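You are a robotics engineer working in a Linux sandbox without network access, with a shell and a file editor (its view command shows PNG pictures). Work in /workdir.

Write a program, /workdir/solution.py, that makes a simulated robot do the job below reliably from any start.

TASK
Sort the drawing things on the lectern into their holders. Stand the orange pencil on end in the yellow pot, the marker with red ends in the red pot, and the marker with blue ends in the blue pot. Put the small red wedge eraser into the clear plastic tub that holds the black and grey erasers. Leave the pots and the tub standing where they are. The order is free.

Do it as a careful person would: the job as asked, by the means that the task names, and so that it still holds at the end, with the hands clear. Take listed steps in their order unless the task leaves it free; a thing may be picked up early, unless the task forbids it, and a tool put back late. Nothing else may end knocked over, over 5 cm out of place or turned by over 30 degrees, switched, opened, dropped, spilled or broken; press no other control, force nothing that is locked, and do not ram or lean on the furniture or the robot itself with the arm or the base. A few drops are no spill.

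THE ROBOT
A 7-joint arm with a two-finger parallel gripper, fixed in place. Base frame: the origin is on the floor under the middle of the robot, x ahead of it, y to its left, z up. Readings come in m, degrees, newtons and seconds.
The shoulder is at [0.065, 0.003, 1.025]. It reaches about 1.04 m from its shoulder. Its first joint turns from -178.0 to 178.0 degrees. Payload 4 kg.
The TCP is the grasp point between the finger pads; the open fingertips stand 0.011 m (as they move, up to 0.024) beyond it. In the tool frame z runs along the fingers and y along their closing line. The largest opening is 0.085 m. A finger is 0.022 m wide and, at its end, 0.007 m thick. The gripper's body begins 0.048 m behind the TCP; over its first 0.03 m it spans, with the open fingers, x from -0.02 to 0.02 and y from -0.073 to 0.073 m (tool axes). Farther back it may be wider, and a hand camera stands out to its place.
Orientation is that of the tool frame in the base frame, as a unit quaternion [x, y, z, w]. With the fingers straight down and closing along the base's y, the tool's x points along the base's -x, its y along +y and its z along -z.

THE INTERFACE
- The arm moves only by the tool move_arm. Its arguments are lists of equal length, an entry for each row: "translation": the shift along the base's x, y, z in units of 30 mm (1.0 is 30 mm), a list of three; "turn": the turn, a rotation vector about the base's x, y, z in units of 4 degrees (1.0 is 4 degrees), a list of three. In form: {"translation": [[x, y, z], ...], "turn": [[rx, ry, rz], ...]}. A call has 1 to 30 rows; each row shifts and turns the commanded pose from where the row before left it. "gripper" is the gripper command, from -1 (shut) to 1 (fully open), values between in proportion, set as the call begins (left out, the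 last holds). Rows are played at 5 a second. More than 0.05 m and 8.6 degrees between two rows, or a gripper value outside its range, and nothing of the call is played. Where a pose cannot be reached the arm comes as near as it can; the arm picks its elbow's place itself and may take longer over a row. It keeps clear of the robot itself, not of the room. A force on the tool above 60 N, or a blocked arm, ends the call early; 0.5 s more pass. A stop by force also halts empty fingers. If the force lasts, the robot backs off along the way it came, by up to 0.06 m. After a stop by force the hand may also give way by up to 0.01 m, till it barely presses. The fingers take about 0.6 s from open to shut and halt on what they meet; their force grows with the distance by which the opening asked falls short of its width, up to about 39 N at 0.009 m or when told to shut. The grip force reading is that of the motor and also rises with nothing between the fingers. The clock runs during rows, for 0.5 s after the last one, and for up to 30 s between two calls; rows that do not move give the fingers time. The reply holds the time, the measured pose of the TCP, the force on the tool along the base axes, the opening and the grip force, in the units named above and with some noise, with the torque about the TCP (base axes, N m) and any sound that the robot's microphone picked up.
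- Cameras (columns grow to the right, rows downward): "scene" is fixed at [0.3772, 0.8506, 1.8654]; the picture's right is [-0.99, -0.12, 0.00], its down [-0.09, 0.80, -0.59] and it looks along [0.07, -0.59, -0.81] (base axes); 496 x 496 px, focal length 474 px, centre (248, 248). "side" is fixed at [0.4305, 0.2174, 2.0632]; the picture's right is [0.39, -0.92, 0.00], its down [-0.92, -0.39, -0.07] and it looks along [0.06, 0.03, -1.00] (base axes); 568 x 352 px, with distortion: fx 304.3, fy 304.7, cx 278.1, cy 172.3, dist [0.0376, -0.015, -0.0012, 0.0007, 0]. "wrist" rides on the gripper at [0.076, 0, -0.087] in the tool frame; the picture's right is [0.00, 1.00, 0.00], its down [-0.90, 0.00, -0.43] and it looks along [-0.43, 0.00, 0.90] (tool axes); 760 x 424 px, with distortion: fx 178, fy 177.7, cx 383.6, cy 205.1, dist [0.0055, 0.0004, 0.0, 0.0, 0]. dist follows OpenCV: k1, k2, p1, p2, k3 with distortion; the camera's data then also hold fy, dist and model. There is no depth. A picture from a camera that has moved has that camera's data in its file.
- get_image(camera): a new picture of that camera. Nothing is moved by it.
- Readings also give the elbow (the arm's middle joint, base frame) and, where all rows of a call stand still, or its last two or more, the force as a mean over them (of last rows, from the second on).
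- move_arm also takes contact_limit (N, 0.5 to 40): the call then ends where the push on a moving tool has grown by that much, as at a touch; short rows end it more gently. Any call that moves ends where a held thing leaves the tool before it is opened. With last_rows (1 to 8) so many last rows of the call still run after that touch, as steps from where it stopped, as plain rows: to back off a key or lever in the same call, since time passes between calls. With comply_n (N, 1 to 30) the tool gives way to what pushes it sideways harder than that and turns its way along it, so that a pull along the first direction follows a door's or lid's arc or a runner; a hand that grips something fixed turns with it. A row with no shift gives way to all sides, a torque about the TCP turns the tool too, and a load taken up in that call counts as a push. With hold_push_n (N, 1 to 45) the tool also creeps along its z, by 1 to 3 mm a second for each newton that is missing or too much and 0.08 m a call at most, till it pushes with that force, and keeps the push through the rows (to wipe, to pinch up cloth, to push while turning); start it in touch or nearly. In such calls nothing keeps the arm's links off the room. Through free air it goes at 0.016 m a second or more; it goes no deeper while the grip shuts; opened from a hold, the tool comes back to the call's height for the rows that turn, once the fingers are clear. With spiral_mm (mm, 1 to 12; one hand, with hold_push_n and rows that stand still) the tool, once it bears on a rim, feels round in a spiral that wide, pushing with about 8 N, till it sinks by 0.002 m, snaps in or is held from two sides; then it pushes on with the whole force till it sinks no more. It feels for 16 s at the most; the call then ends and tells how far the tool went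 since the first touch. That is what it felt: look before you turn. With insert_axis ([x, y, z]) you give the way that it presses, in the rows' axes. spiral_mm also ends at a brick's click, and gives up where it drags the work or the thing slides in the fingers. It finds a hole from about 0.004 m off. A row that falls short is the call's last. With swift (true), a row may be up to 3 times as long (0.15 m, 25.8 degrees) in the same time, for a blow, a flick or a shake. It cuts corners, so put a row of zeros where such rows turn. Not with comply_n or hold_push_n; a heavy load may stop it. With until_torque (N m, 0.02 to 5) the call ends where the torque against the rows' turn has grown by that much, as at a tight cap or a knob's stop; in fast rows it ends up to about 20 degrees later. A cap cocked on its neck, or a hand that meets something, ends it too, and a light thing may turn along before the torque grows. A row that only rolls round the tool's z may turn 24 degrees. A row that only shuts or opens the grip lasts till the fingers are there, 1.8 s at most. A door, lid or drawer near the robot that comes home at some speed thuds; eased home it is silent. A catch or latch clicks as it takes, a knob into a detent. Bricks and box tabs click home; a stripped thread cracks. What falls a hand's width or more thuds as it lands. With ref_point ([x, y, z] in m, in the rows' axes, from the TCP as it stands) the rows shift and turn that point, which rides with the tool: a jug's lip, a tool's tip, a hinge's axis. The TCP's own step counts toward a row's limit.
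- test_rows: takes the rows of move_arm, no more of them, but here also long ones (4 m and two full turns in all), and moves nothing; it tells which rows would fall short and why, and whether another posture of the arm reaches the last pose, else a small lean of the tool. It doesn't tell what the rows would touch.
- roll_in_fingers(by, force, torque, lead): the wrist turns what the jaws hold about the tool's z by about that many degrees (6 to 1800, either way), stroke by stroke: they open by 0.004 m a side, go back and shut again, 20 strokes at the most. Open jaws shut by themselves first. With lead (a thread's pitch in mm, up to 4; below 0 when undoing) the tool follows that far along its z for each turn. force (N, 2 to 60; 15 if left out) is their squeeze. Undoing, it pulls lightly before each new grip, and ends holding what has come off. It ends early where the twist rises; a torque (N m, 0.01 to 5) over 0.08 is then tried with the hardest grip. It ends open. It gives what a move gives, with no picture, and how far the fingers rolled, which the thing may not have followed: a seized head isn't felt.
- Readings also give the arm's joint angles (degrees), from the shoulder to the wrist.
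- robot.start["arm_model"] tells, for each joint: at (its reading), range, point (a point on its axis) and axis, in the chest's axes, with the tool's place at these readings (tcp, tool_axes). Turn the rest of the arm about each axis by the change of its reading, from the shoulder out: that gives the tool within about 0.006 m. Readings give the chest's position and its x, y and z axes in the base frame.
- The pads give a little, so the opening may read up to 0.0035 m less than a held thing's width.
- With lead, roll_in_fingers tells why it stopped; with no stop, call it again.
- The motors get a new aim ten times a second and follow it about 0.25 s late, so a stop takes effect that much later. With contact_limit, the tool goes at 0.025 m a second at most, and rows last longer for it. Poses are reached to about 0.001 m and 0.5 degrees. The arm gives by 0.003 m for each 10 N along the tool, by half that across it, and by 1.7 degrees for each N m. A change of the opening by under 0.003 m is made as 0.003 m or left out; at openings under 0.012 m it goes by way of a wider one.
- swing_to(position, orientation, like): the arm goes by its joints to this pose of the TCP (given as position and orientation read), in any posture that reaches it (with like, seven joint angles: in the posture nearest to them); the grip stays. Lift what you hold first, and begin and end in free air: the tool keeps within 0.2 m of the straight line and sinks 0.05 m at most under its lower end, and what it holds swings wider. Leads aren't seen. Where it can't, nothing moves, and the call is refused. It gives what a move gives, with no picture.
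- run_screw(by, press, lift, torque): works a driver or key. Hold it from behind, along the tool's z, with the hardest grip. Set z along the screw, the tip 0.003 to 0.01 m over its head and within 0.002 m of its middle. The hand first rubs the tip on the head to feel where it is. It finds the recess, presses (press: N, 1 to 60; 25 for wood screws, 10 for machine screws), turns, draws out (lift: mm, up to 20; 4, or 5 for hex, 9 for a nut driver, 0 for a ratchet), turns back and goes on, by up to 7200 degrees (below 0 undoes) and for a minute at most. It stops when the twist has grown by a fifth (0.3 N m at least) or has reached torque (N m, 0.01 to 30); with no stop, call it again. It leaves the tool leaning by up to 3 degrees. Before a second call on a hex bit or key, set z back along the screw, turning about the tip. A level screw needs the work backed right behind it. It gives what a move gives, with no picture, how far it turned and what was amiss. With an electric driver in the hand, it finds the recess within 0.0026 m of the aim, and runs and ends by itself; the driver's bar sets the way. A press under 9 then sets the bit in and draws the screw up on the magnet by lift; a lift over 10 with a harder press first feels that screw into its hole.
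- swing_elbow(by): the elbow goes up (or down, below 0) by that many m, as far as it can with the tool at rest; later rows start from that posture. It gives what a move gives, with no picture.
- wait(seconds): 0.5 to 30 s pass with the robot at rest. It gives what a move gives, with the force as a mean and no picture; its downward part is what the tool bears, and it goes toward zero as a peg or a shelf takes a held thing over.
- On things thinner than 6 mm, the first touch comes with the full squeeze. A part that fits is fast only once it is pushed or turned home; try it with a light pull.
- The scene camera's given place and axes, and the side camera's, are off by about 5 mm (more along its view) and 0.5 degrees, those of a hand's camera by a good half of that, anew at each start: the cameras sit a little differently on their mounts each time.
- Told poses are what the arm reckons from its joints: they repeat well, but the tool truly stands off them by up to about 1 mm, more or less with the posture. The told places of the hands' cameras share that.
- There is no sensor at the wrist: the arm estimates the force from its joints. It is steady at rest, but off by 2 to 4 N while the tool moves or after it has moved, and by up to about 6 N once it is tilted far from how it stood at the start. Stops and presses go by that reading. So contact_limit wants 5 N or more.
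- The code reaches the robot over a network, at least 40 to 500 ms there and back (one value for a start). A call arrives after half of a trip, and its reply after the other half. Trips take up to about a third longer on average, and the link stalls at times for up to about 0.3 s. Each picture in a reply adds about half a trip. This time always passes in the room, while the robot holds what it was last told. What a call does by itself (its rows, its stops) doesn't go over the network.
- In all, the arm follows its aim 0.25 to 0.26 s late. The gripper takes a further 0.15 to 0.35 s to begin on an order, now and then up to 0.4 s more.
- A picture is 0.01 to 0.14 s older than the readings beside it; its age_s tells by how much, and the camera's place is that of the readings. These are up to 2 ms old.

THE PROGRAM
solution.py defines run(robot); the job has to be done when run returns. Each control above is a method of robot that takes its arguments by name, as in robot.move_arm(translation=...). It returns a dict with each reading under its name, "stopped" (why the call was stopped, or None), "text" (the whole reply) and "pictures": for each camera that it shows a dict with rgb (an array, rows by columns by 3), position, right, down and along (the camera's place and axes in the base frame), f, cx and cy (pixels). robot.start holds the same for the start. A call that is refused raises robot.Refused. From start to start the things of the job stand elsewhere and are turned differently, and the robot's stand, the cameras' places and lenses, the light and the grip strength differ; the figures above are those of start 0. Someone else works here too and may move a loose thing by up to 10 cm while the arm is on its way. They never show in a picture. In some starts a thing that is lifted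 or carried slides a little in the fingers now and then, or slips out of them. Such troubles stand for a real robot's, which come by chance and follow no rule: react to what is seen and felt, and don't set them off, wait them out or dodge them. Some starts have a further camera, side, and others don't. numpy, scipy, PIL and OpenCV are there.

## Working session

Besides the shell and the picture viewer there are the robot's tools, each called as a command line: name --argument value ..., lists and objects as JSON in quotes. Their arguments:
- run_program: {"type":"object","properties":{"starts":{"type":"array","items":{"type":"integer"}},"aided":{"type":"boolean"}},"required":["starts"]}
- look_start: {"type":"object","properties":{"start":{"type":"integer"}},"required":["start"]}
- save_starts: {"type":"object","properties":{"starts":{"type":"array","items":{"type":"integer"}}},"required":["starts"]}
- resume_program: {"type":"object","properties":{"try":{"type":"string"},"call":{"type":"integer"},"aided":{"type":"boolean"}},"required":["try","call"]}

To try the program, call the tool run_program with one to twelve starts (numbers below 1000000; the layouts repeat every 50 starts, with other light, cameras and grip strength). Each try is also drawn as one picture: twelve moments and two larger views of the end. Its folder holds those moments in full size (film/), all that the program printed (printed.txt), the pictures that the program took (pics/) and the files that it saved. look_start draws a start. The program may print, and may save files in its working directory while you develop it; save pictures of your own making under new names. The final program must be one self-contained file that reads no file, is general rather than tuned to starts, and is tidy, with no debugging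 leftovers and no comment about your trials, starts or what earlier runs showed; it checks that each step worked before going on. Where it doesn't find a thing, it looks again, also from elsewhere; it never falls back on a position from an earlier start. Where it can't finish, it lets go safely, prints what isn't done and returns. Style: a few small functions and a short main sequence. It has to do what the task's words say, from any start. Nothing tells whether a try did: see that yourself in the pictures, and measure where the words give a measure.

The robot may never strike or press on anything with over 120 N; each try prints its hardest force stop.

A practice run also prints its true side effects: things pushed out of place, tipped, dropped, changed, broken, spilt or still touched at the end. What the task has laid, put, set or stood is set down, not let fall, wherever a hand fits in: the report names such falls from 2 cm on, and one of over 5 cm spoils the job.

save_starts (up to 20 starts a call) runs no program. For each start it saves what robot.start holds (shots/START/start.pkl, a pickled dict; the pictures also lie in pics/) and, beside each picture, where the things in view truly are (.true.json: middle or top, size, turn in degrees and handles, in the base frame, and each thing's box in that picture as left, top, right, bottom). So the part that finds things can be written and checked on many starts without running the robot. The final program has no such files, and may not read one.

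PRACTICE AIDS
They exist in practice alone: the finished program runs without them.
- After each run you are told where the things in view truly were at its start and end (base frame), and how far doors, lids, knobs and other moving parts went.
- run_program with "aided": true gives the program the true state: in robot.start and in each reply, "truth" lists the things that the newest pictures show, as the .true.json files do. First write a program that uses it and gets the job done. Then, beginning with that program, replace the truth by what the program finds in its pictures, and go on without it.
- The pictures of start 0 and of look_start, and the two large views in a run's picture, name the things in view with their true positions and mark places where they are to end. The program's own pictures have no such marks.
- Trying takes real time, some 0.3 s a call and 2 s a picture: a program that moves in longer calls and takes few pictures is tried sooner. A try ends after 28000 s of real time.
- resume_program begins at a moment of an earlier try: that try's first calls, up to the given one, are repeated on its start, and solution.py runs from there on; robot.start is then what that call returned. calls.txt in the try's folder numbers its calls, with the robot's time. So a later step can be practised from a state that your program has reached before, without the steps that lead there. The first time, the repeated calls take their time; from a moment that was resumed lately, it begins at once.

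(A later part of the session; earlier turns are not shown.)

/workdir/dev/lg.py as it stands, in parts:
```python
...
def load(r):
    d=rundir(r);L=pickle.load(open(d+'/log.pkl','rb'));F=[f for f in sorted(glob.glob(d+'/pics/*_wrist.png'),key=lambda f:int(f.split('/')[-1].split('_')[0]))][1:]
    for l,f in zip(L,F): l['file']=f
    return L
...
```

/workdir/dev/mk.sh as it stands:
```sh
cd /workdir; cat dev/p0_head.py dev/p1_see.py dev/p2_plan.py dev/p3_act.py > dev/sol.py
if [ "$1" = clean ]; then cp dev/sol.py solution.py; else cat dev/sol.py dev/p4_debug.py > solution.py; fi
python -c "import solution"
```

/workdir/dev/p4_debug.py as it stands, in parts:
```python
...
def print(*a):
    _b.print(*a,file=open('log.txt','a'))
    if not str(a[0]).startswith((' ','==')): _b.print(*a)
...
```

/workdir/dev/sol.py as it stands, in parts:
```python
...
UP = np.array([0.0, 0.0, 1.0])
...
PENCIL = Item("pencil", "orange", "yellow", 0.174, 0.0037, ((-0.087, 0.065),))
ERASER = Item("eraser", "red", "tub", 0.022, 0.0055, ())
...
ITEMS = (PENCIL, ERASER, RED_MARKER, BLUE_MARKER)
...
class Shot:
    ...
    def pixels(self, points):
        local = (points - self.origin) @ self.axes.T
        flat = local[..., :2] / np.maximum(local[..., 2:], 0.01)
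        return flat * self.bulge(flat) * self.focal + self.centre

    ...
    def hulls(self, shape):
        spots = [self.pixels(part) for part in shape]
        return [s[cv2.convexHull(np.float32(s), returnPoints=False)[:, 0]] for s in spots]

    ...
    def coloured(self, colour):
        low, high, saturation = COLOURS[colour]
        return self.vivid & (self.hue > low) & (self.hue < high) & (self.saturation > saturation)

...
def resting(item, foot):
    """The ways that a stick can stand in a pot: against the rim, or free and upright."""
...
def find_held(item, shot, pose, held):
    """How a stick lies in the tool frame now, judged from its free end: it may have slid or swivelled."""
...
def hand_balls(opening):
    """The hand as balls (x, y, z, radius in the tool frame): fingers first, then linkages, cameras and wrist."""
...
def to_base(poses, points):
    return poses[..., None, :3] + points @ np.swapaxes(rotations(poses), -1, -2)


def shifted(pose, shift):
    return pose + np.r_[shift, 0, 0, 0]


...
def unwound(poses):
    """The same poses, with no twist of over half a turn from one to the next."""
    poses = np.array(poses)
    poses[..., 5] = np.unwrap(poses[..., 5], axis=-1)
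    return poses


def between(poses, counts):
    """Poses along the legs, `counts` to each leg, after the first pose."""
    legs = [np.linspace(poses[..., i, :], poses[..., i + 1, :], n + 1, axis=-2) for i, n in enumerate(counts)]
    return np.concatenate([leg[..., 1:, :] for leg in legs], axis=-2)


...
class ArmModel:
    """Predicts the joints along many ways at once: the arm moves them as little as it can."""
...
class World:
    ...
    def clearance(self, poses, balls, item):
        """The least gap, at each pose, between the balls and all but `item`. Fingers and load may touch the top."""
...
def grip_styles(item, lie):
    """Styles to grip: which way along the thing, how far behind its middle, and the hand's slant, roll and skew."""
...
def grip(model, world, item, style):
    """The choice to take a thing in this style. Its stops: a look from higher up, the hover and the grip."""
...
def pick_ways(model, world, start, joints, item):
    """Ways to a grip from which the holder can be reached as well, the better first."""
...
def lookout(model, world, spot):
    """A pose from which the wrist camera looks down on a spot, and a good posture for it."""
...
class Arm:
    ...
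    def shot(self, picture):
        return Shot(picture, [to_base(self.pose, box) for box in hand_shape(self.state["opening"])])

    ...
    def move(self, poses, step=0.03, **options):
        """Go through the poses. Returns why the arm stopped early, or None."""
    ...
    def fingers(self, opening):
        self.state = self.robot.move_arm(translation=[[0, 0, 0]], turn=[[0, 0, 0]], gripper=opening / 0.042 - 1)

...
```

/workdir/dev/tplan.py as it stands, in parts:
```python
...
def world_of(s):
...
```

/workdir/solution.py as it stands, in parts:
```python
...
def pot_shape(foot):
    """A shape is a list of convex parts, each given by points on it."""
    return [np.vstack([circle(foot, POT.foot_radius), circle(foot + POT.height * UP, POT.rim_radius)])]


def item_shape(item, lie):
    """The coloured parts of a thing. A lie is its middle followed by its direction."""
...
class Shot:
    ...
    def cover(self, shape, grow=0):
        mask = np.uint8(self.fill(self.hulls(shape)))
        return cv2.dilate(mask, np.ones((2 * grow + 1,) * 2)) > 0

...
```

```bash
cd /workdir && sh dev/mk.sh clean; md5sum solution.py; cut -c1-190 runs/022_start49/log.txt | sed -n 1,62p; echo ......; grep -n -A32 "== blue" runs/022_start47/log.txt | cut -c1-200 | head -50
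```

```text
82b31c3dc1c20f68b5869a819a9eea63  solution.py
  fingers None t1 [0.2906, 0.2382, 1.2369] [0.2, 0.0, 0.0] 0.0299 [46.0, 4.6, 0.3, 66.5, 0.0, 108.9, 134.3]
  swing None t9 [0.3606, 0.372, 1.2321] [-0.2, 2.2, 0.9] 0.0299 [51.3, 14.2, 0.5, 57.4, 0.0, 94.1, 0.4]
  swing None t11 [0.5022, 0.182, 1.2321] [0.4, 1.9, 0.2] 0.0299 [22.4, 14.3, 0.2, 57.2, 0.0, 94.4, 0.2]
  pic1 z0.9485 red[-2  1 -3] blu[ 2  0 -3] ERA[  86 -121   -4]
  pic1 z0.9485 tub[ 0  0 -3] yel[ 2  2 -3] red[ 2  1 -3] PEN[ 0  0 -3] ERA[ 162 -218   -4]
  pic2 z0.9485 red[-2  0 -3] blu[ 0 -1 -3] BLU[ 2  3 -4]
  pic3 z0.9485 tub[ 0 -1 -3] red[ 1 -1 -3] blu[ 3  2 -3] PEN[-1  0 -3]
  pic4 z0.9485 blu[-1  0 -3] BLU[ 0  2 -4]
  pic5 z0.9485 yel[-1  0 -3] red[-1 -2 -3] ERA[ 0 -4 -4] RED[ 1 -1 -4]
== pencil
  pic6 z0.9485 tub[ 2 -3 -3] yel[ 2  0 -3] red[ 2 -1 -3] PEN[ 0 -2 -3] ERA[ 3 -3 -4] RED[ 2  1 -4]
  way True 1.07 (0, 0.025, 55, 0, 0)
  fingers None t38 [0.6594, -0.0051, 1.0985] [0.6, -1.0, -1.1] 0.0299 [-6.3, 45.2, -3.6, 29.7, -7.0, 105.5, 92.6]
  pic7 z0.9485 tub[ 0  0 -3] yel[ 1  1 -3] PEN[ 1 -1 -3] ERA[ 2 -1 -4]
  pic8 z0.9485 tub[ 1 -1 -3] PEN[ 1 -1 -3] ERA[ 1 -1 -4]
  move None t43 [0.6586, 0.005, 1.0189] [1.9, -1.2, 0.0] 0.0299 [-6.2, 43.3, -4.3, 48.1, -6.5, 89.4, 93.7]
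  move None t45 [0.6593, 0.0082, 1.0092] [-0.6, -0.8, 0.2] 0.0299 [-5.9, 43.3, -4.3, 49.9, -6.6, 87.5, 93.1]
  feel_down 0.001 t45 [0.6593, 0.0082, 1.0092] [-0.6, -0.8, 0.2] 0.0299 [-5.9, 43.3, -4.3, 49.9, -6.6, 87.5, 93.1]
  fingers None t48 [0.6594, 0.0082, 1.0083] [0.1, -0.3, 1.9] 0.0085 [-5.9, 43.3, -4.3, 50.1, -6.6, 87.3, 93.1]
  way True 2.39 (330, (-7, -7))
  pic9 z0.9485 yel[ 3 -1 -3] red[ 6  1 -3]
  held [0.0205 0.     0.0223 0.8192 0.     0.5736] -> [0.0344 0.     0.048  0.6516 0.     0.7586] err [ 2 -1 27]
  move None t61 [0.3602, 0.1024, 1.1109] [-1.3, -1.0, 1.4] 0.0085 [-4.1, -11.7, -55.7, 118.5, 41.4, 66.6, 82.0]
  move stopped in row 25: the force on the tool t67 [0.3602, 0.1027, 1.0662] [-1.6, -0.3, 0.9] 0.0085 [-5.5, -5.6, -63.3, 124.8, 48.1, 65.0, 68.2]
  feel_down -0.0324 t67 [0.3602, 0.1027, 1.0662] [-1.6, -0.3, 0.9] 0.0085 [-5.5, -5.6, -63.3, 124.8, 48.1, 65.0, 68.2]
  pic10 stands 9653 0.961669947166684
  fingers None t69 [0.3599, 0.1027, 1.0671] [-0.7, 0.4, 0.5] 0.0221 [-5.5, -5.9, -63.0, 124.7, 47.9, 64.9, 68.6]
  pic11 z0.9485 yel[ 2  0 -3] red[ 6  1 -3] PEN*[ 2  1 -4]
== eraser
  pic12 z0.9485 tub[ 1 -2 -3] red[ 2  1 -3] ERA[ 3 -2 -4] RED[ 1  3 -4]
  way True 2.53 (300, 0.0, 105, 0, 0)
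  fingers None t86 [0.491, 0.0806, 1.0988] [1.1, 0.4, 1.0] 0.0389 [-1.8, 26.9, -10.9, 64.1, -4.8, 100.9, -40.4]
  pic13 z0.9485 yel[-1  1 -3] red[ 0  1 -3] ERA[ 0 -1 -4]
  pic14 z0.9485 ERA[ 0 -1 -4]
  move None t92 [0.4896, 0.0823, 0.9882] [0.2, 0.2, -0.1] 0.0389 [-2.0, 29.1, -9.9, 81.1, -5.1, 81.4, -40.0]
  move stopped in row 14: the force on the tool t95 [0.4875, 0.084, 0.9704] [1.3, 0.0, 1.6] 0.0389 [-1.8, 29.7, -9.8, 83.5, -5.1, 78.3, -39.8]
  feel_down -0.0056 t95 [0.4875, 0.084, 0.9704] [1.3, 0.0, 1.6] 0.0389 [-1.8, 29.7, -9.8, 83.5, -5.1, 78.3, -39.8]
  fingers None t97 [0.4885, 0.0838, 0.9725] [-0.1, 1.0, 1.4] 0.0191 [-1.8, 29.7, -9.8, 83.1, -5.1, 78.7, -39.9]
  way True 1.00 (255, (0, 0))
  pic15 z0.9444 tub[0 0 1] yel[4 1 1]
  move None t110 [0.6604, 0.0434, 0.9876] [1.3, -1.1, -0.3] 0.0191 [-0.9, 40.1, 5.4, 60.9, -18.7, 77.0, -96.2]
  move stopped in row 10: the force on the tool t112 [0.6597, 0.0427, 0.9767] [-0.3, 2.6, -0.1] 0.0191 [-1.0, 40.3, 5.4, 62.5, -18.9, 75.3, -95.5]
  feel_down 0.0008 t112 [0.6597, 0.0427, 0.9767] [-0.3, 2.6, -0.1] 0.0191 [-1.0, 40.3, 5.4, 62.5, -18.9, 75.3, -95.5]
  pic16 z0.9444
  fingers None t115 [0.6597, 0.0426, 0.978] [0.7, 2.9, 0.4] 0.0292 [-1.0, 40.3, 5.4, 62.4, -18.9, 75.4, -95.6]
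  pic17 z0.9444 tub[ 1 -1  1] yel[6 0 1] ERA*[-1 -2  0]
== red marker
  pic18 z0.9444 tub[-2  1  1] yel[1 3 1] red[-1 -1  1] PEN*[0 5 0] ERA*[-5  0  0] RED[1 1 0]
  way True 0.32 (0, np.float64(0.05199999999999999), 50, 0, 0)
  fingers None t131 [0.3158, 0.3164, 1.0943] [-0.1, 2.1, 0.7] 0.0363 [65.7, 27.5, -13.4, 75.8, 35.9, 104.9, -131.4]
  pic19 z0.9444 yel[-1  4  1] red[-2 -1  1] PEN*[-1  6  0] RED[ 2 -1  0]
  pic20 z0.9444 yel[-1  3  1] red[-5 -1  1] RED[ 1 -1  0]
  move None t137 [0.3258, 0.3054, 0.9828] [-3.8, 0.8, 0.3] 0.0363 [63.4, 32.5, -13.9, 89.4, 36.6, 89.1, -141.3]
  move stopped in row 10: the force on the tool t139 [0.3276, 0.3021, 0.9704] [-1.3, 1.5, 2.0] 0.0363 [63.3, 33.1, -13.6, 91.2, 37.0, 87.1, -142.3]
  feel_down -0.0009 t139 [0.3276, 0.3021, 0.9704] [-1.3, 1.5, 2.0] 0.0363 [63.3, 33.1, -13.6, 91.2, 37.0, 87.1, -142.3]
  fingers None t141 [0.3276, 0.302, 0.9724] [-3.1, 0.1, 0.9] 0.0147 [63.3, 32.9, -13.6, 91.1, 37.0, 87.3, -142.2]
  way True 0.54 (90, (7, 7))
  pic21 z0.9449 red[-2 -1  0]
  held [0.0313 0.     0.0516 0.766  0.     0.6428] -> [0.0342 0.     0.0541 0.766  0.     0.6428] err [1 1 2]
  move None t155 [0.5018, 0.2874, 1.0973] [2.2, -0.2, 0.8] 0.0147 [7.6, 20.8, -3.0, 86.8, -44.2, 70.0, -85.2]
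  move stopped in row 10: the force on the tool t158 [0.5023, 0.2882, 1.0824] [2.9, 0.4, 2.7] 0.0147 [7.5, 21.8, -3.2, 88.2, -44.8, 68.7, -83.7]
  feel_down -0.003 t158 [0.5023, 0.2882, 1.0824] [2.9, 0.4, 2.7] 0.0147 [7.5, 21.8, -3.2, 88.2, -44.8, 68.7, -83.7]
......
63:== blue marker
64-  pic21 z0.9441 red[-1  2  1] blu[-2 -1  1] RED*[ 6  1 -1] BLU[-2 -1  0]
65-  way True 3.82 (0, np.float64(0.05199999999999999), 40, 7, 45)
66-  fingers None t176 [0.3926, 0.7051, 1.0943] [-2.1, 1.9, -2.8] 0.0583 [82.3, 58.8, 4.3, 22.0, 43.5, 81.4, -79.8]
67-  pic22 z0.9441 red[2 3 1] blu[0 3 1] BLU[1 0 0]
68-  pic23 z0.9441 blu[-1  5  1] BLU[1 0 0]
69-  move None t182 [0.4092, 0.7283, 0.9849] [-2.3, 0.7, -2.6] 0.0583 [81.6, 65.6, 5.8, 27.1, 43.7, 72.5, -87.6]
70-  move stopped in row 14: the force on the tool t185 [0.4125, 0.7292, 0.9697] [-1.7, 1.6, -1.4] 0.0583 [81.5, 66.5, 6.1, 28.0, 43.7, 71.2, -88.6]
71-  feel_down -0.0037 t185 [0.4125, 0.7292, 0.9697] [-1.7, 1.6, -1.4] 0.0583 [81.5, 66.5, 6.1, 28.0, 43.7, 71.2, -88.6]
72-  fingers None t188 [0.4134, 0.731, 0.9828] [-2.3, 1.6, 5.0] 0.0 [81.7, 66.1, 6.5, 27.3, 44.0, 71.5, -88.5]
73-  fingers None t190 [0.4136, 0.7308, 0.9827] [-1.9, 1.0, -2.2] 0.0583 [81.7, 65.9, 6.6, 27.7, 44.0, 71.3, -88.8]
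74-blue marker: the grip didn't hold
75:== blue marker
76-  pic24 z0.9441 red[-1  1  1] blu[-2 -1  1] RED*[ 5  0 -1] BLU[-1 -2  0]
77-  way True 2.07 (0, np.float64(0.05199999999999999), 50, 0, 30)
78-  fingers None t203 [0.402, 0.7145, 1.0931] [-2.3, 0.8, -1.9] 0.0496 [75.6, 56.0, -1.0, 21.0, 32.2, 78.0, -52.1]
79-  pic25 z0.9441 red[2 4 1] blu[0 3 1] BLU[1 0 0]
80-  pic26 z0.9441 blu[1 1 1] BLU[0 0 0]
81-  move None t209 [0.4183, 0.7368, 0.9815] [-1.4, 0.6, -2.2] 0.0496 [75.2, 60.6, 0.9, 31.8, 33.2, 64.3, -60.5]
82-  move stopped in row 13: the force on the tool t213 [0.421, 0.7379, 0.9682] [-1.3, 1.4, -1.5] 0.0496 [74.4, 61.1, -1.7, 33.3, 36.3, 62.8, -61.8]
83-  feel_down -0.0028 t213 [0.421, 0.7379, 0.9682] [-1.3, 1.4, -1.5] 0.0496 [74.4, 61.1, -1.7, 33.3, 36.3, 62.8, -61.8]
84-  fingers None t215 [0.4212, 0.7383, 0.9727] [-1.9, 2.3, -0.6] 0.0149 [74.1, 61.2, -2.1, 32.1, 35.8, 63.7, -60.8]
85-  way True 0.66 (15, (7, 7))
86-  pic27 z0.9438 red[2 1 1] blu[ 1 -2  1]
87-  held [0.0313 0.     0.0516 0.766  0.     0.6428] -> [0.0354 0.     0.0551 0.766  0.     0.6428] err [2 1 3]
88-  move None t233 [0.4717, 0.5614, 1.0968] [-0.8, 1.3, -2.2] 0.0149 [57.3, 36.0, -20.4, 64.0, 53.2, 64.4, 106.9]
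89-  move stopped in row 13: the force on the tool t237 [0.4704, 0.5618, 1.0827] [-1.5, 2.1, -2.5] 0.0149 [57.5, 36.2, -19.9, 66.2, 54.0, 62.6, 104.7]
90-  feel_down -0.0029 t237 [0.4704, 0.5618, 1.0827] [-1.5, 2.1, -2.5] 0.0149 [57.5, 36.2, -19.9, 66.2, 54.0, 62.6, 104.7]
91-  pic28 stands 11268 0.9644124955626553
92-  fingers None t239 [0.4706, 0.5625, 1.0835] [-0.9, 2.1, -3.0] 0.0295 [57.5, 36.4, -19.9, 65.9, 54.0, 62.8, 104.9]
93-  pic29 z0.9438 red[2 1 1] blu[ 1 -1  1] BLU*[-4  0 -1]
94-  pic30 z0.9438 tub[-1  1  1] yel[0 1 1] blu[-1 -5  1] ERA*[0 1 1] BLU*[-3 -1 -2]
95-  pic31 z0.9438 tub[-1  4  1] yel[ 0 -2  1] red[-1 -4  1] PEN*[ 9 -2 -6] ERA*[-1  0  1] RED*[-4 -9 -1]
96-All four things are in their holders.
```

```bash
cd /workdir && cat dev/lg.py; cat dev/treal.py; awk '$2>174 && $2<192' runs/022_start47/calls.txt; OMP_NUM_THREADS=1 python dev/lg.py 022_start49 9 10 2>&1 | tail -3; ls dev/t.png t.png 2>/dev/null; grep -h "held" runs/0*/log.txt | wc -l
```

```text
import pickle,glob,json,sys,numpy as np,cv2
sys.path.insert(0,'/workdir/dev')
from sol import *
np.set_printoptions(precision=4, suppress=True, linewidth=200)
def rundir(r):
    r=str(r).split('_'); return glob.glob(f'/workdir/runs/{int(r[0]):03d}_start{r[1] if r[1:] else "*"}')[0]
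def load(r):
    d=rundir(r);L=pickle.load(open(d+'/log.pkl','rb'));F=[f for f in sorted(glob.glob(d+'/pics/*_wrist.png'),key=lambda f:int(f.split('/')[-1].split('_')[0]))][1:]
    for l,f in zip(L,F): l['file']=f
    return L
def shot(l):
    p=dict(l['picture'],rgb=cv2.imread(l['file'])[...,::-1])
    return Shot(p,[to_base(l['pose'],b) for b in hand_shape(l['opening'])])
if __name__=='__main__':
    L=load(sys.argv[1]);ims=[]
    for i in sys.argv[2:]:
        im=cv2.imread(L[int(i)]['file']);cv2.putText(im,i,(8,24),0,.8,(0,255,0),2);ims.append(im)
    if len(ims)%2: ims.append(ims[0]*0)
    cv2.imwrite('/workdir/dev/t.png',np.vstack([np.hstack(ims[i:i+2]) for i in range(0,len(ims),2)]))
from lg import *
src=open('theld2.py').read();exec(src[:src.index("def desc")])
for r in ('18_56','18_74','18_85','18_89'):
    for i,l in enumerate(load(r)):
        if 'held' not in l: continue
        item,t=true_held(l);f=find_held(item,shot(l),l['pose'],l['held'])
        E=lambda h:(lambda e:f'side {1000*norm(e-t[3:]*(e@t[3:])):3.0f} along {1000*e@t[3:]:3.0f}')(ends(item,h)[1]-ends(item,t)[1])
        print(r,i,item.name[:3],'planned',E(l['held']),'| fitted',E(f),'SAME'*(f is l['held']))
l=load('15_731019')[33];print(find_held(BLUE_MARKER,shot(l),l['pose'],l['held']))
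91 174.1 s move_arm
92 175.5 s move_arm
93 175.7 s get_image
94 177.4 s move_arm
95 177.6 s get_image
96 178.9 s move_arm
97 181.6 s move_arm
98 185.2 s move_arm
99 186.1 s move_arm
100 187.7 s move_arm
101 189.6 s move_arm
102 191.5 s move_arm
103 191.8 s test_rows
    r=str(r).split('_'); return glob.glob(f'/workdir/runs/{int(r[0]):03d}_start{r[1] if r[1:] else "*"}')[0]
                                ~~~~~~~~~~~~~~~~~~~~~~~~~~~~~~~~~~~~~~~~~~~~~~~~~~~~~~~~~~~~~~~~~~~~~~~~~^^^
IndexError: list index out of range
dev/t.png
193
```

```bash
cd /workdir/dev && cat theld2.py | head -40; cat > t49c.py <<'E'
from lg import *
import sol
l=load('22_49')[9]; sh=shot(l); pose,held=l['pose'],l['held']
rec=[]
_fit=sol.fit
def fit2(shape,guess,views,ties):
    r=_fit(shape,guess,views,ties); rec.append((shape,r,views)); print(r[0],round(r[1],2),len(views[0][2][0].outline)); return r
sol.fit=fit2
print(sol.find_held(PENCIL,sh,pose,held))
im=cv2.imread(l['file']); K=5; x0,y0,W,H=320,120,130,150
big=cv2.resize(im[y0:y0+H,x0:x0+W],None,fx=K,fy=K,interpolation=cv2.INTER_CUBIC); b2=big.copy()
P=lambda p:np.int32((np.array(p)-[x0,y0]+.5)*K)
shape,r,views=max(rec,key=lambda r:r[1][1])
for h in sh.hulls(shape(r[0])): cv2.polylines(b2,[P(h)],True,(0,255,0),1)
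for h in sh.hulls(shape(np.zeros(4))): cv2.polylines(b2,[P(h)],True,(255,255,0),1)
cv2.polylines(b2,[P(views[0][2][0].outline)],True,(255,0,255),1)
cv2.imwrite('t.png',np.hstack([big,b2]))
E
OMP_NUM_THREADS=1 python t49c.py
```

```text
from lg import *
from replay import NAME
def true_held(l):
    item=[i for i in ITEMS if i.name==l['item']][0];R=rotations(l['pose']);p=l['pose'][:3]
    ts=[t for t in l['truth'] or [] if t['name']==NAME[item.name] and norm(t['centre']-p)<.1]
    if not ts: return item,None
    t=ts[0];c=(t['centre']-p)@R
    dz=(np.ptp(t['foot_top_z'])-2*item.radius*np.cos(np.radians(t.get('tilt',0))))/item.length
    ds=[np.r_[np.sqrt(1-dz*dz)*heading(np.radians(t['yaw']+k))[:2],-dz]@R for k in(0,180)]
    return item,np.r_[c,max(ds,key=lambda d:d@l['held'][3:])]
def desc(h,item):
    d=h[3:];r=h[:3]-PAD;n=np.cross(d,[0,1,0])
    return f'along{r@d*1000:5.0f} off{r@n*1000:4.0f} y{r[1]*1000:3.0f} slant{np.degrees(np.arctan2(d[0],d[2])):4.0f} dy{d[1]:5.2f}'
if __name__=='__main__':
  for r in sys.argv[1:]:
    for i,l in enumerate(load(r)):
        if 'held' not in l: continue
        item,t=true_held(l);s=shot(l);s.bare=s.free&~s.cover([pot_shape(l['feet'][c])[0] for c in POTS if c in l['feet']],2)
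        h=find_held(item,s,l['pose'],l['held'])
        if t is None: print(r,i,'no truth');continue
        f=lambda x:np.round((ends(item,x)[1]-ends(item,t)[1])@np.c_[np.cross(t[3:],[0,1,0]),[0,1,0],t[3:]]*1000).astype(int)
        print(r,i,item.name[:3],'plan',desc(l['held'],item),'| true',desc(t,item),'| foot err plan',f(l['held']),'fit',f(h),'same'*(h is l['held']))
[ 0.0278 -0.3103  0.0005  0.0233] 0.76 238
[ 0.0278 -0.3103  0.0005  0.0233] 0.76 238
[0.0344 0.     0.048  0.6516 0.     0.7586]
```

View /workdir/dev/t.png

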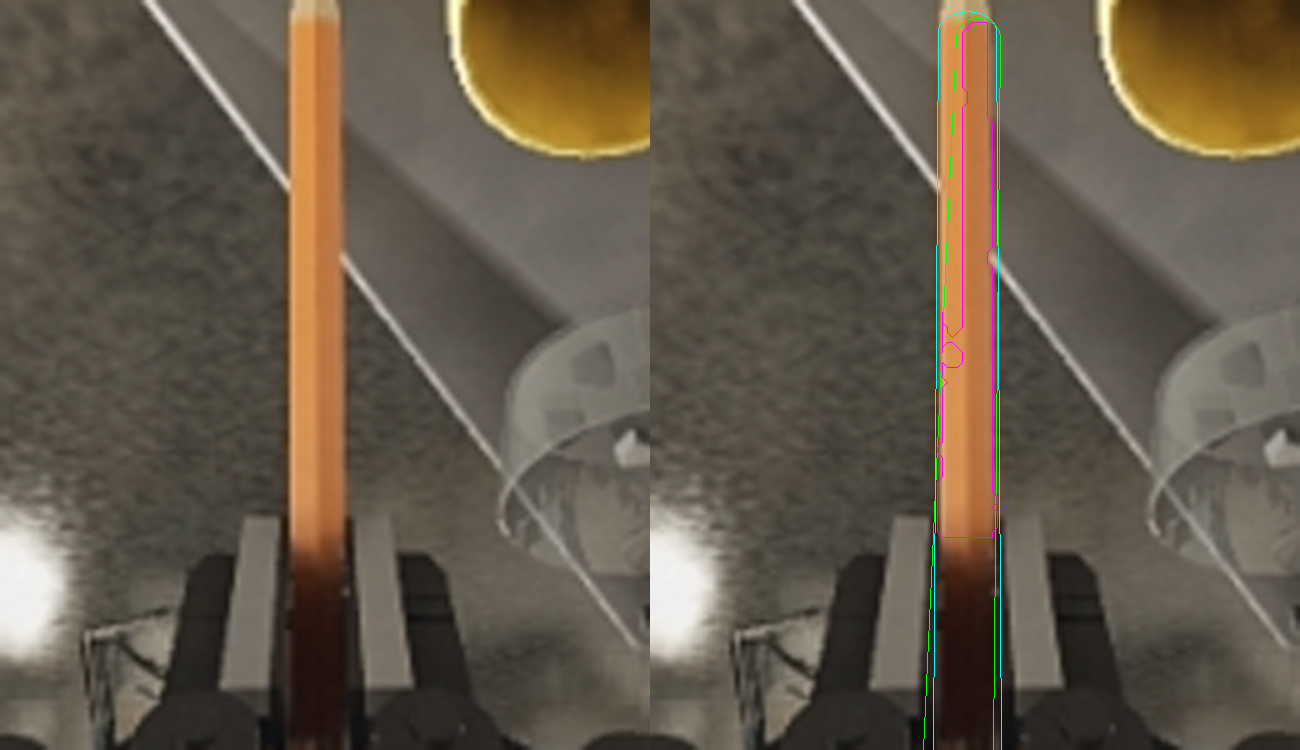

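```bash
cd /workdir/dev && cat > thue.py <<'E'
from lg import *
import os
rows=[]
for d in sorted(glob.glob('/workdir/runs/0*_start*')):
    if not os.path.exists(d+'/log.pkl'): continue
    n=os.path.basename(d); r=f'{int(n[:3])}_{n.split("start")[1]}'
    try: L=load(r)
    except Exception as e: continue
    for i,l in enumerate(L):
        if l.get('item')!='pencil' or 'file' not in l: continue
        sh=shot(l); h=l['held']
        pts=h[:3]+np.linspace(0.01,0.055,30)[:,None,None]*h[3:]+np.linspace(-.002,.002,5)[:,None]*[0,1,0]
        u,v=np.int32(np.round(sh.pixels(to_base(l['pose'],pts.reshape(-1,3))))).T
        ok=sh.saturation[v,u]>.27
        if ok.mean()<.7: continue
        hue=sh.hue[v,u][ok]; rows.append((np.percentile(hue,95),np.percentile(hue,5),r,i,sh.coloured('orange')[v,u].mean()))
rows.sort(reverse=True); print(len(rows))
for x in rows[:14]+rows[-3:]: print(np.round(x[0],1),np.round(x[1],1),x[2],x[3],round(x[4],2))
E
OMP_NUM_THREADS=1 python thue.py
cd /workdir; cat dev/sol.py > solution.py; cat >> solution.py <<'E'

def run(robot):
    arm = Arm(robot)
    print(robot.start['text'][:900])
    arm.move([shifted(arm.pose, 0.0042 * UP)]); print('UP', arm.state['text'][:700])
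    arm.fingers(0); print('SHUT', arm.state['text'][:900])
E
```

```text
63
48.0 42.5 11_761219 9 0.01
48.0 21.8 9_19 6 0.39
48.0 3.2 9_19 20 0.11
48.0 3.1 9_19 12 0.13
39.4 25.8 12_107 6 0.65
31.3 29.0 10_28 9 0.6
31.1 24.8 22_49 9 0.81
29.8 23.2 13_164 10 0.97
29.8 23.4 13_164 11 0.97
29.0 29.0 7_2 12 1.0
29.0 23.9 12_122 10 1.0
28.3 24.9 22_47 6 1.0
28.3 23.7 12_103 8 1.0
28.3 23.6 15_400224 8 0.8
23.7 19.6 13_154 9 0.99
23.3 21.6 9_25 10 1.0
23.2 20.2 15_123456 6 1.0
```

resume_program --try "runs/022_start47" --call 98 --aided true

```text
start 47: the program ran to its end; ended at 188 s after 2 calls; force stops 0; side effects: marker is still touched; picture: runs/023_start47/film.png
truly, at the start (base frame, m): drawing pencil middle [0.66, 0.081, 0.987], turned 90.0 degrees; brush pot middle [0.441, 0.166, 0.995], turned -42.0 degrees; sketch marker middle [0.341, 0.315, 0.952], turned -86.0 degrees; brush pot middle [0.48, 0.386, 0.995], turned -65.0 degrees; sketch marker middle [0.46, 0.696, 0.952], turned 139.0 degrees; brush pot middle [0.475, 0.561, 0.995], turned -170.0 degrees; wedge eraser middle [0.522, 0.08, 0.95], turned 145.0 degrees; plastic tub middle [0.66, 0.095, 0.979], turned -90.0 degrees
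truly, at the end (base frame, m): drawing pencil middle [0.426, 0.17, 1.022], turned -15.0 degrees; brush pot middle [0.441, 0.166, 0.995], turned -41.0 degrees; sketch marker middle [0.471, 0.405, 1.02], turned -62.0 degrees; brush pot middle [0.48, 0.386, 0.995], turned -65.0 degrees; sketch marker middle [0.475, 0.727, 0.952], turned 169.0 degrees; brush pot middle [0.475, 0.561, 0.995], turned -170.0 degrees; wedge eraser middle [0.664, 0.096, 0.954], turned -121.0 degrees; plastic tub middle [0.66, 0.095, 0.979], turned -90.0 degrees; keyboard middle [0.725, 0.618, 0.955], turned -89.0 degrees; keyboard back key middle [0.688, 0.477, 0.964], slid to -0.0 (shut 0.0, open 0.002); control panel camera button middle [0.761, 0.901, 1.001], slid to -0.0 (shut 0.0, open 0.002); keyboard print key middle [0.713, 0.478, 0.964], slid to -0.0 (shut 0.0, open 0.002); control panel document button middle [0.759, 0.955, 1.001], slid to -0.0 (shut 0.0, open 0.002); keyboard next key middle [0.689, 0.422, 0.964], slid to -0.0 (shut 0.0, open 0.002); keyboard plot key middle [0.713, 0.423, 0.964], slid to -0.0 (shut 0.0, open 0.002); control panel computer button middle [0.756, 1.009, 1.001], slid to -0.0 (shut 0.0, open 0.002)
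truly, parts that move: keyboard next key slides from 0 (shut) to 2 (open) mm: -0 at the start, -0 to -0 on the way, -0 at the end; keyboard plot key slides from 0 (shut) to 2 (open) mm: -0 at the start, -0 to -0 on the way, -0 at the end; keyboard back key slides from 0 (shut) to 2 (open) mm: -0 at the start, -0 to -0 on the way, -0 at the end; keyboard print key slides from 0 (shut) to 2 (open) mm: -0 at the start, -0 to -0 on the way, -0 at the end; keyboard tray slides from 0 (shut) to 300 (open) mm: 0 at the start, 0 to 0 on the way, 0 at the end; control panel camera button slides from 0 (shut) to 2 (open) mm: -0 at the start, -0 to -0 on the way, -0 at the end; control panel document button slides from 0 (shut) to 2 (open) mm: -0 at the start, -0 to -0 on the way, -0 at the end; control panel computer button slides from 0 (shut) to 2 (open) mm: -0 at the start, -0 to -0 on the way, -0 at the end
t: 185.2
position: [0.4127, 0.729, 0.9698]
orientation: [0.905, 0.004, 0.419, -0.069]
ft_force: [-1.7, 1.6, -1.4]
wrist_torque: [0.07, -0.23, -0.47]
opening: 0.0583
finger_force: 0.3
joint angles: [81.5, 66.5, 6.1, 28.0, 43.7, 71.2, -88.6]
elbow: [0.1231, 0.3811, 1.1919]
joints allow a turn about the tool's z of: [90.0, -260.0]
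chest position: [0.0001, 0.0001, 1.0247]
chest axes: [[1.0, 0.0, 0.0], [0.0, 1.0, 0.0], [0.0, 0.0, 1.0]]
stopped in row 14: the force on the tool changed by as much as was asked; the commanded pose now lies on the row's line, as far along as the tool got
UP t: 186.1
position: [0.4137, 0.7295, 0.9729]
orientation: [0.905, 0.005, 0.419, -0.069]
ft_force: [-2.4, 0.4, -3.3]
wrist_torque: [0.26, -0.44, -0.42]
opening: 0.0583
finger_force: 0.1
joint angles: [81.3, 66.4, 6.1, 27.5, 43.6, 71.4, -88.2]
elbow: [0.1231, 0.3811, 1.1919]
joints allow a turn about the tool's z of: [90.0, -260.0]
chest position: [0.0001, 0.0001, 1.0247]
chest axes: [[1.0, 0.0, 0.0], [0.0, 1.0, 0.0], [0.0, 0.0, 1.0]]
SHUT t: 188.1
position: [0.4131, 0.7302, 0.983]
orientation: [0.902, 0.002, 0.426, -0.074]
ft_force: [-1.6, 1.5, -2.4]
mean force: [-2.23, 1.1, 0.59]
wrist_torque: [0.15, -0.33, -0.47]
opening: 0.0
finger_force: 32.9
joint angles: [81.7, 65.9, 6.6, 27.7, 44.0, 71.4, -88.7]
elbow: [0.121, 0.379, 1.196]
joints allow a turn about the tool's z of: [90.0, -260.0]
chest position: [0.0001, 0.0001, 1.0247]
chest axes: [[1.0, 0.0, 0.0], [0.0, 1.0, 0.0], [0.0, 0.0, 1.0]]
stopped in row 1: the held thing left the tool; the commanded pose is now the measured one
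```

```bash
cd /workdir && sh dev/mk.sh clean && md5sum solution.py && cd dev && cat bench.py | head -60 && cat > tpot.py <<'E'
from lg import *
import os
H=np.zeros((8,9)); HP=np.zeros((8,9)); rb=[0,.5,.6,.7,.75,.8,.84,.88,1.01]; hb=[12,24,27,30,32,34,36,38,41,70]
worst=[]
for d in sorted(glob.glob('/workdir/runs/0*_start*')):
    if not os.path.exists(d+'/log.pkl'): continue
    n=os.path.basename(d); r=f'{int(n[:3])}_{n.split("start")[1]}'
    try: L=load(r)
    except Exception: continue
    for i,l in enumerate(L[:12]):
        if 'file' not in l or 'yellow' not in l.get('feet',{}): continue
        raw=cv2.GaussianBlur(np.float32(cv2.imread(l['file'])[...,::-1])/255,(0,0),.6)
        sh=shot(l); hue,sat,_=cv2.split(cv2.cvtColor(sh.rgb,cv2.COLOR_RGB2HSV)); ok=(sat>.27)&sh.vivid&sh.free
        if 'pencil' in l.get('lies',{}) and l['lies']['pencil'][5]>-.6 and l.get('item') is None:
            m=sh.cover(pot_shape(l['feet']['yellow']))&ok
            if m.sum()>500:
                h=np.histogram2d(raw[...,0][m],hue[m],[rb,hb])[0]; H+=h/m.sum(); worst.append((h[4:7,3:6].sum()/m.sum(),r,i))
            m=sh.cover(item_shape(PENCIL,l['lies']['pencil']))&ok&~sh.cover(pot_shape(l['feet']['yellow']),3)
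            if m.sum()>150: HP+=np.histogram2d(raw[...,0][m],hue[m],[rb,hb])[0]/m.sum()
np.set_printoptions(precision=1)
print('hue bins',hb,'R bins',rb); print('pot %');print(100*H/H.sum());print('pencil %');print(100*HP/HP.sum()); print(sorted(worst)[-5:])
E
OMP_NUM_THREADS=1 python tpot.py
```

```text
82b31c3dc1c20f68b5869a819a9eea63  solution.py
# offline detection benchmark on logged pictures: python bench.py gain [stride] [what]
from lg import *
import collections,os
from multiprocessing import Pool
RUNS=[f"{int(os.path.basename(d)[:3])}_{d.split('start')[1]}" for d in sorted(glob.glob('/workdir/runs/0*')) if os.path.exists(d+'/log.pkl') and int(os.path.basename(d)[:3])>=7]
gain=float(sys.argv[1]);stride=int(sys.argv[2]);what=sys.argv[3]
def gshot(l):
    im=cv2.imread(l['file'])[...,::-1]
    p=dict(l['picture'],rgb=np.uint8(np.clip(im*gain,0,255)))
    return Shot(p,[to_base(l['pose'],b) for b in hand_shape(l['opening'])])
def one(r):
    out=[]
    for i,l in list(enumerate(load(r)))[::stride]:
        if 'feet' not in l or not l['truth']: continue
        s=gshot(l);T=l['truth'];z=l['table']
        def rec(k,x,name,dz=0):
            if not worth_taking(s,x,x): return
            c=[norm(np.array(t['centre'])-x[:3]-[0,0,dz]) for t in T if t['name']==name]
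            out.append((k,f'{r}:{i}',min(c) if c else -1))
        if 'p' in what:
            for c in POTS: rec(c,find_pot(s,c,z),'brush pot',.05)
        s.bare=s.free&~s.cover([pot_shape(l['feet'][c])[0] for c in POTS if c in l['feet']],2)
        if 't' in what: rec('tub',find_tub(s,z,l['feet'].get('tub')),'plastic tub',.034)
        if 'i' in what and l['items']:
            if 'tub' in l['feet']: rec('pencil',find_pencil(s,z,l['feet']['tub']),'drawing pencil')
            for m in (RED_MARKER,BLUE_MARKER): rec(m.name,find_marker(m,s,s.bare,z),'sketch marker')
            caps=[body(RED_MARKER,l['lies']['red marker'])] if 'red marker' in l['lies'] else []
            rec('eraser',find_eraser(s,s.bare&~s.cover(caps,3),z),'wedge eraser')
    return out
if __name__=='__main__':
    R=sum(Pool(2).map(one,RUNS,1),[])
    for k in sorted({r[0] for r in R}):
        e=np.array([r[2] for r in R if r[0]==k]);bad=[f'{r[1]}={r[2]*1000:.0f}' for r in R if r[0]==k and r[2]>.02]
        print(f'{k:12s} n={len(e)} med={np.median(e[e>=0])*1000:.1f} n19={sum(r[0]==k and r[1].startswith("9_19") for r in R)} bad',*bad[:8])
hue bins [12, 24, 27, 30, 32, 34, 36, 38, 41, 70] R bins [0, 0.5, 0.6, 0.7, 0.75, 0.8, 0.84, 0.88, 1.01]
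pot %
[[ 0.1  0.2  0.7  1.4  3.5  6.7 10.  13.3  5.8]
 [ 0.   0.   0.1  0.1  0.2  0.4  0.8  5.   8.7]
 [ 0.   0.   0.   0.1  0.1  0.2  0.4  1.9 10.4]
 [ 0.   0.   0.   0.   0.   0.   0.   0.2  5. ]
 [ 0.   0.   0.   0.   0.   0.   0.   0.1  4.6]
 [ 0.   0.   0.   0.   0.   0.   0.   0.   3.4]
 [ 0.   0.   0.   0.   0.   0.   0.   0.   3.7]
 [ 0.   0.   0.   0.   0.   0.   0.   0.  12.5]]
pencil %
[[12.5  0.4  0.2  0.1  0.   0.   0.   0.   0. ]
 [28.   0.9  0.3  0.1  0.1  0.   0.   0.   0. ]
 [33.9  3.6  0.2  0.1  0.   0.   0.   0.   0. ]
 [ 8.5  3.   0.1  0.   0.   0.   0.   0.   0. ]
 [ 3.   2.   0.1  0.   0.   0.   0.   0.   0. ]
 [ 0.7  0.6  0.1  0.   0.   0.   0.   0.   0. ]
 [ 0.2  0.2  0.   0.   0.   0.   0.   0.   0. ]
 [ 0.5  0.4  0.2  0.   0.   0.   0.   0.   0. ]]
[(np.float64(0.0034662045060658577), '15_731019', 5), (np.float64(0.004388103364212579), '7_2', 5), (np.float64(0.006006006006006006), '7_1', 8), (np.float64(0.05285285285285285), '11_761219', 2), (np.float64(0.10212812043103915), '11_1051', 7)]
```

```bash
cd /workdir && cat > dev/tworst.py <<'E'
exec(open('dev/tplan.py').read().split('def trial')[0])
from multiprocessing import Pool
def one(s):
    m=ArmModel(pickle.load(open(f'shots/{s}/start.pkl','rb')));w=world_of(s);out=[]
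    if len(w.feet)<4 or len(w.lies)<4: return f'{s}:incomplete'
    for it in ITEMS:
        for o in w.done-{ERASER}:
            R=resting(o,w.feet[o.holder]); tops=R[:,:3]-o.length/2*R[:,3:]
            w.lies[o]=R[np.argmin(norm((tops-w.lies[it][:3])[:,:2],axis=1))]
        W=pick_ways(m,w,*lookout(m,w,w.lies[it][:3]),it)
        out.append(f'{W[0].choice.style[4]}' if W else 'FAIL')
        if it is ERASER: del w.lies[it]
        w.done.add(it)
    return f'{s}:'+','.join(out)
if __name__=='__main__': print(*Pool(2).map(one,list(range(50)),1))
E
time OMP_NUM_THREADS=1 python dev/tworst.py
```

```text
0:0,0,0,0 1:0,0,0,0 2:0,0,0,15 3:0,0,0,0 4:0,0,0,0 5:0,0,0,45 6:0,0,0,0 7:0,0,0,0 8:0,FAIL,0,-30 9:0,0,0,15 10:0,0,0,0 11:0,0,0,0 12:0,0,0,0 13:0,FAIL,0,0 14:0,20,0,-15 15:0,0,0,15 16:0,-20,0,0 17:0,0,0,0 18:0,0,0,0 19:0,0,0,0 20:0,0,0,0 21:0,0,0,0 22:0,FAIL,0,0 23:0,0,0,0 24:0,FAIL,45,30 25:0,0,0,0 26:0,0,0,0 27:0,0,30,0 28:0,0,0,0 29:0,0,0,0 30:0,0,0,0 31:0,0,0,30 32:0,0,0,0 33:0,20,0,0 34:0,0,0,0 35:0,0,0,45 36:0,0,30,0 37:0,0,0,0 38:0,0,0,0 39:0,0,0,-30 40:0,0,0,0 41:0,0,0,0 42:0,0,0,-15 43:0,FAIL,0,0 44:0,20,15,0 45:0,FAIL,0,30 46:0,20,0,0 47:0,0,0,45 48:0,0,0,0 49:0,FAIL,0,30
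real	1m40.175s
user	3m11.739s
sys	0m3.663s
```

```bash
cd /workdir && cat > dev/tworst2.py <<'E'
exec(open('dev/tplan.py').read().split('def trial')[0])
import sol
from multiprocessing import Pool
np.set_printoptions(precision=3,suppress=True,linewidth=200)
def one(s):
    m=ArmModel(pickle.load(open(f'shots/{s}/start.pkl','rb')));w=world_of(s);it=ERASER;o=PENCIL
    w.done.add(o);R=resting(o,w.feet[o.holder]); tops=R[:,:3]-o.length/2*R[:,3:]
    w.lies[o]=R[np.argmin(norm((tops-w.lies[it][:3])[:,:2],axis=1))]
    out=f'{s} pot-eraser {norm((w.feet["yellow"]-w.lies[it][:3])[:2]):.3f} tub-eraser {norm((w.feet["tub"]-w.lies[it][:3])[:2]):.3f}\n'
    for name,sl,ro in (('now',(105,90,80,70,60),(0,)),('slant',(120,105,90,80,70,60,50),(0,)),('roll',(105,90,80,70,60),(0,-10,10)),('both',(120,105,90,80,70,60,50),(0,-10,10))):
        sol.grip_styles=lambda item,lie:product(range(0,360,60),(0.,),sl,ro,(0,-20,20))
        ch=[grip(m,w,it,st) for st in sol.grip_styles(it,0)]; ch=[c for c in ch if np.isfinite(c.cost)]
        stops=unwound([c.stops for c in ch]); balls=np.array([hand_balls(c.opening) for c in ch])
        g=w.clearance(between(np.hstack([stops[:,:1],stops]),[1,3,3]),balls[:,None],it)
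        i=np.argmax(g.min(1)); j=np.argmax(g[:,3:].min(1))
        t0=time.time();W=pick_ways(m,w,*lookout(m,w,w.lies[it][:3]),it)
        out+=f'   {name} best {ch[i].style} {np.round(g[i]*1000)} low {np.round(g[j]*1000)} -> {W[0].choice.style if W else "FAIL"} {time.time()-t0:.0f}s\n'
    return out
if __name__=='__main__': print(*Pool(2).map(one,[8,13,22,24,43,45,49],1))
E
time OMP_NUM_THREADS=1 python dev/tworst2.py
```

```text
8 pot-eraser 0.097 tub-eraser 0.171
   now best (180, 0.0, 70, 0, -20) [ 0.  5.  7. 11. 13.  8.  4.] low [-1.  3.  4.  8.  8. 10.  6.] -> FAIL 0s
   slant best (60, 0.0, 120, 0, -20) [24. 32. 42. 45. 30. 20. 15.] low [24. 32. 42. 45. 30. 20. 15.] -> (60, 0.0, 120, 0, 0) 1s
   roll best (180, 0.0, 60, 10, 0) [12. 20. 25. 32. 33. 25. 14.] low [ 5. 14. 16. 21. 21. 23. 20.] -> (300, 0.0, 60, -10, -20) 1s
   both best (60, 0.0, 120, 10, 0) [20. 27. 35. 41. 33. 25. 20.] low [ 7. 15. 25. 32. 32. 30. 23.] -> (60, 0.0, 120, -10, 0) 1s
 13 pot-eraser 0.085 tub-eraser 0.223
   now best (300, 0.0, 70, 0, 0) [-1.  6. 12. 12. 12. -1. -7.] low [-1.  6. 12. 12. 12. -1. -7.] -> FAIL 0s
   slant best (120, 0.0, 120, 0, 20) [ 1. -5. -5. -1.  2. -4.  2.] low [-6. -5.  9. 21. 13.  2. -0.] -> FAIL 0s
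   roll best (0, 0.0, 80, -10, 0) [ 2.  5.  3.  4.  5.  0. -6.] low [ -4. -15.  -1.  10.  14.  15.   8.] -> FAIL 0s
   both best (120, 0.0, 120, 10, 0) [ 6. 12. 21. 26. 17.  4. -3.] low [ -4. -15.  -1.  10.  14.  15.   8.] -> FAIL 0s
 22 pot-eraser 0.094 tub-eraser 0.206
   now best (240, 0.0, 60, 0, 0) [-3.  6. 10. 15. 16.  5. -5.] low [-6. -1. -0.  3.  3.  5.  2.] -> FAIL 0s
   slant best (120, 0.0, 120, 0, 20) [23. 32. 42. 42. 28. 17. 12.] low [23. 32. 42. 42. 28. 17. 12.] -> (180, 0.0, 120, 0, 0) 0s
   roll best (0, 0.0, 60, -10, 0) [11. 19. 25. 32. 34. 21.  9.] low [ 0. 10. 11. 16. 16. 18. 17.] -> (300, 0.0, 80, 10, 0) 1s
   both best (120, 0.0, 120, -10, 0) [16. 23. 31. 37. 37. 25. 19.] low [11. 19. 25. 32. 34. 27. 20.] -> (180, 0.0, 120, -10, 0) 1s
 24 pot-eraser 0.097 tub-eraser 0.191
   now best (180, 0.0, 70, 0, 0) [-0.  5.  7. 11. 11.  8.  3.] low [-2.  3.  5.  9. 10.  9.  5.] -> FAIL 0s
   slant best (180, 0.0, 70, 0, 0) [-0.  5.  7. 11. 11.  8.  3.] low [-5. -0. 16. 26. 19. 12. 13.] -> FAIL 0s
   roll best (60, 0.0, 80, 10, 20) [ 8. 10.  8.  8. 12. 12.  7.] low [-6.  5.  9. 16. 18. 22. 16.] -> FAIL 0s
   both best (60, 0.0, 80, 10, 20) [ 8. 10.  8.  8. 12. 12.  7.] low [-6.  5.  9. 16. 18. 22. 16.] -> FAIL 0s
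 43 pot-eraser 0.093 tub-eraser 0.158
   now best (0, 0.0, 70, 0, 20) [-1.  5.  7. 12. 13.  5.  1.] low [-5.  1.  2.  6.  5.  6.  3.] -> FAIL 0s
   slant best (240, 0.0, 120, 0, 0) [16. 25. 33. 39. 25. 14.  9.] low [16. 25. 33. 39. 25. 14.  9.] -> (240, 0.0, 120, 0, 0) 0s
   roll best (60, 0.0, 60, 10, -20) [ 9. 17. 23. 29. 31. 21.  9.] low [ 3. 12. 16. 22. 23. 24. 14.] -> (60, 0.0, 60, 10, -20) 1s
   both best (300, 0.0, 120, 10, -20) [15. 23. 30. 37. 35. 23. 16.] low [ 6. 14. 25. 33. 34. 28. 19.] -> (240, 0.0, 120, 0, 0) 1s
 45 pot-eraser 0.101 tub-eraser 0.154
   now best (300, 0.0, 70, 0, -20) [ 2.  5.  8. 11. 14. 10.  6.] low [ 2.  5.  7. 10. 11. 11.  7.] -> FAIL 0s
   slant best (0, 0.0, 120, 0, 0) [20. 28. 37. 39. 31. 21. 13.] low [20. 28. 37. 39. 31. 21. 13.] -> (60, 0.0, 120, 0, 20) 1s
   roll best (180, 0.0, 60, 10, 0) [19. 26. 33. 37. 29. 21. 11.] low [11. 17. 16. 19. 21. 17. 14.] -> (0, 0.0, 105, -10, 0) 1s
   both best (0, 0.0, 120, -10, 20) [21. 29. 38. 44. 36. 25. 16.] low [ 4. 13. 18. 25. 25. 25. 19.] -> (0, 0.0, 105, -10, 0) 1s
 49 pot-eraser 0.103 tub-eraser 0.178
   now best (60, 0.0, 70, 0, -20) [ 5.  9. 11. 14. 16. 10.  5.] low [ 2.  3.  6.  8. 10. 13. 10.] -> FAIL 0s
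   slant best (180, 0.0, 120, 0, 20) [16. 25. 32. 40. 31. 21. 17.] low [16. 25. 32. 40. 31. 21. 17.] -> (120, 0.0, 120, 0, -20) 1s
   roll best (0, 0.0, 70, -10, 20) [14. 21. 20. 23. 25. 24. 16.] low [12. 18. 17. 19. 21. 24. 21.] -> (0, 0.0, 80, -10, 0) 1s
   both best (180, 0.0, 120, -10, 0) [27. 35. 44. 48. 34. 23. 16.] low [ 8. 16. 21. 28. 27. 27. 22.] -> (0, 0.0, 80, -10, 0) 1s

real	0m11.009s
user	0m18.818s
sys	0m0.223s
```

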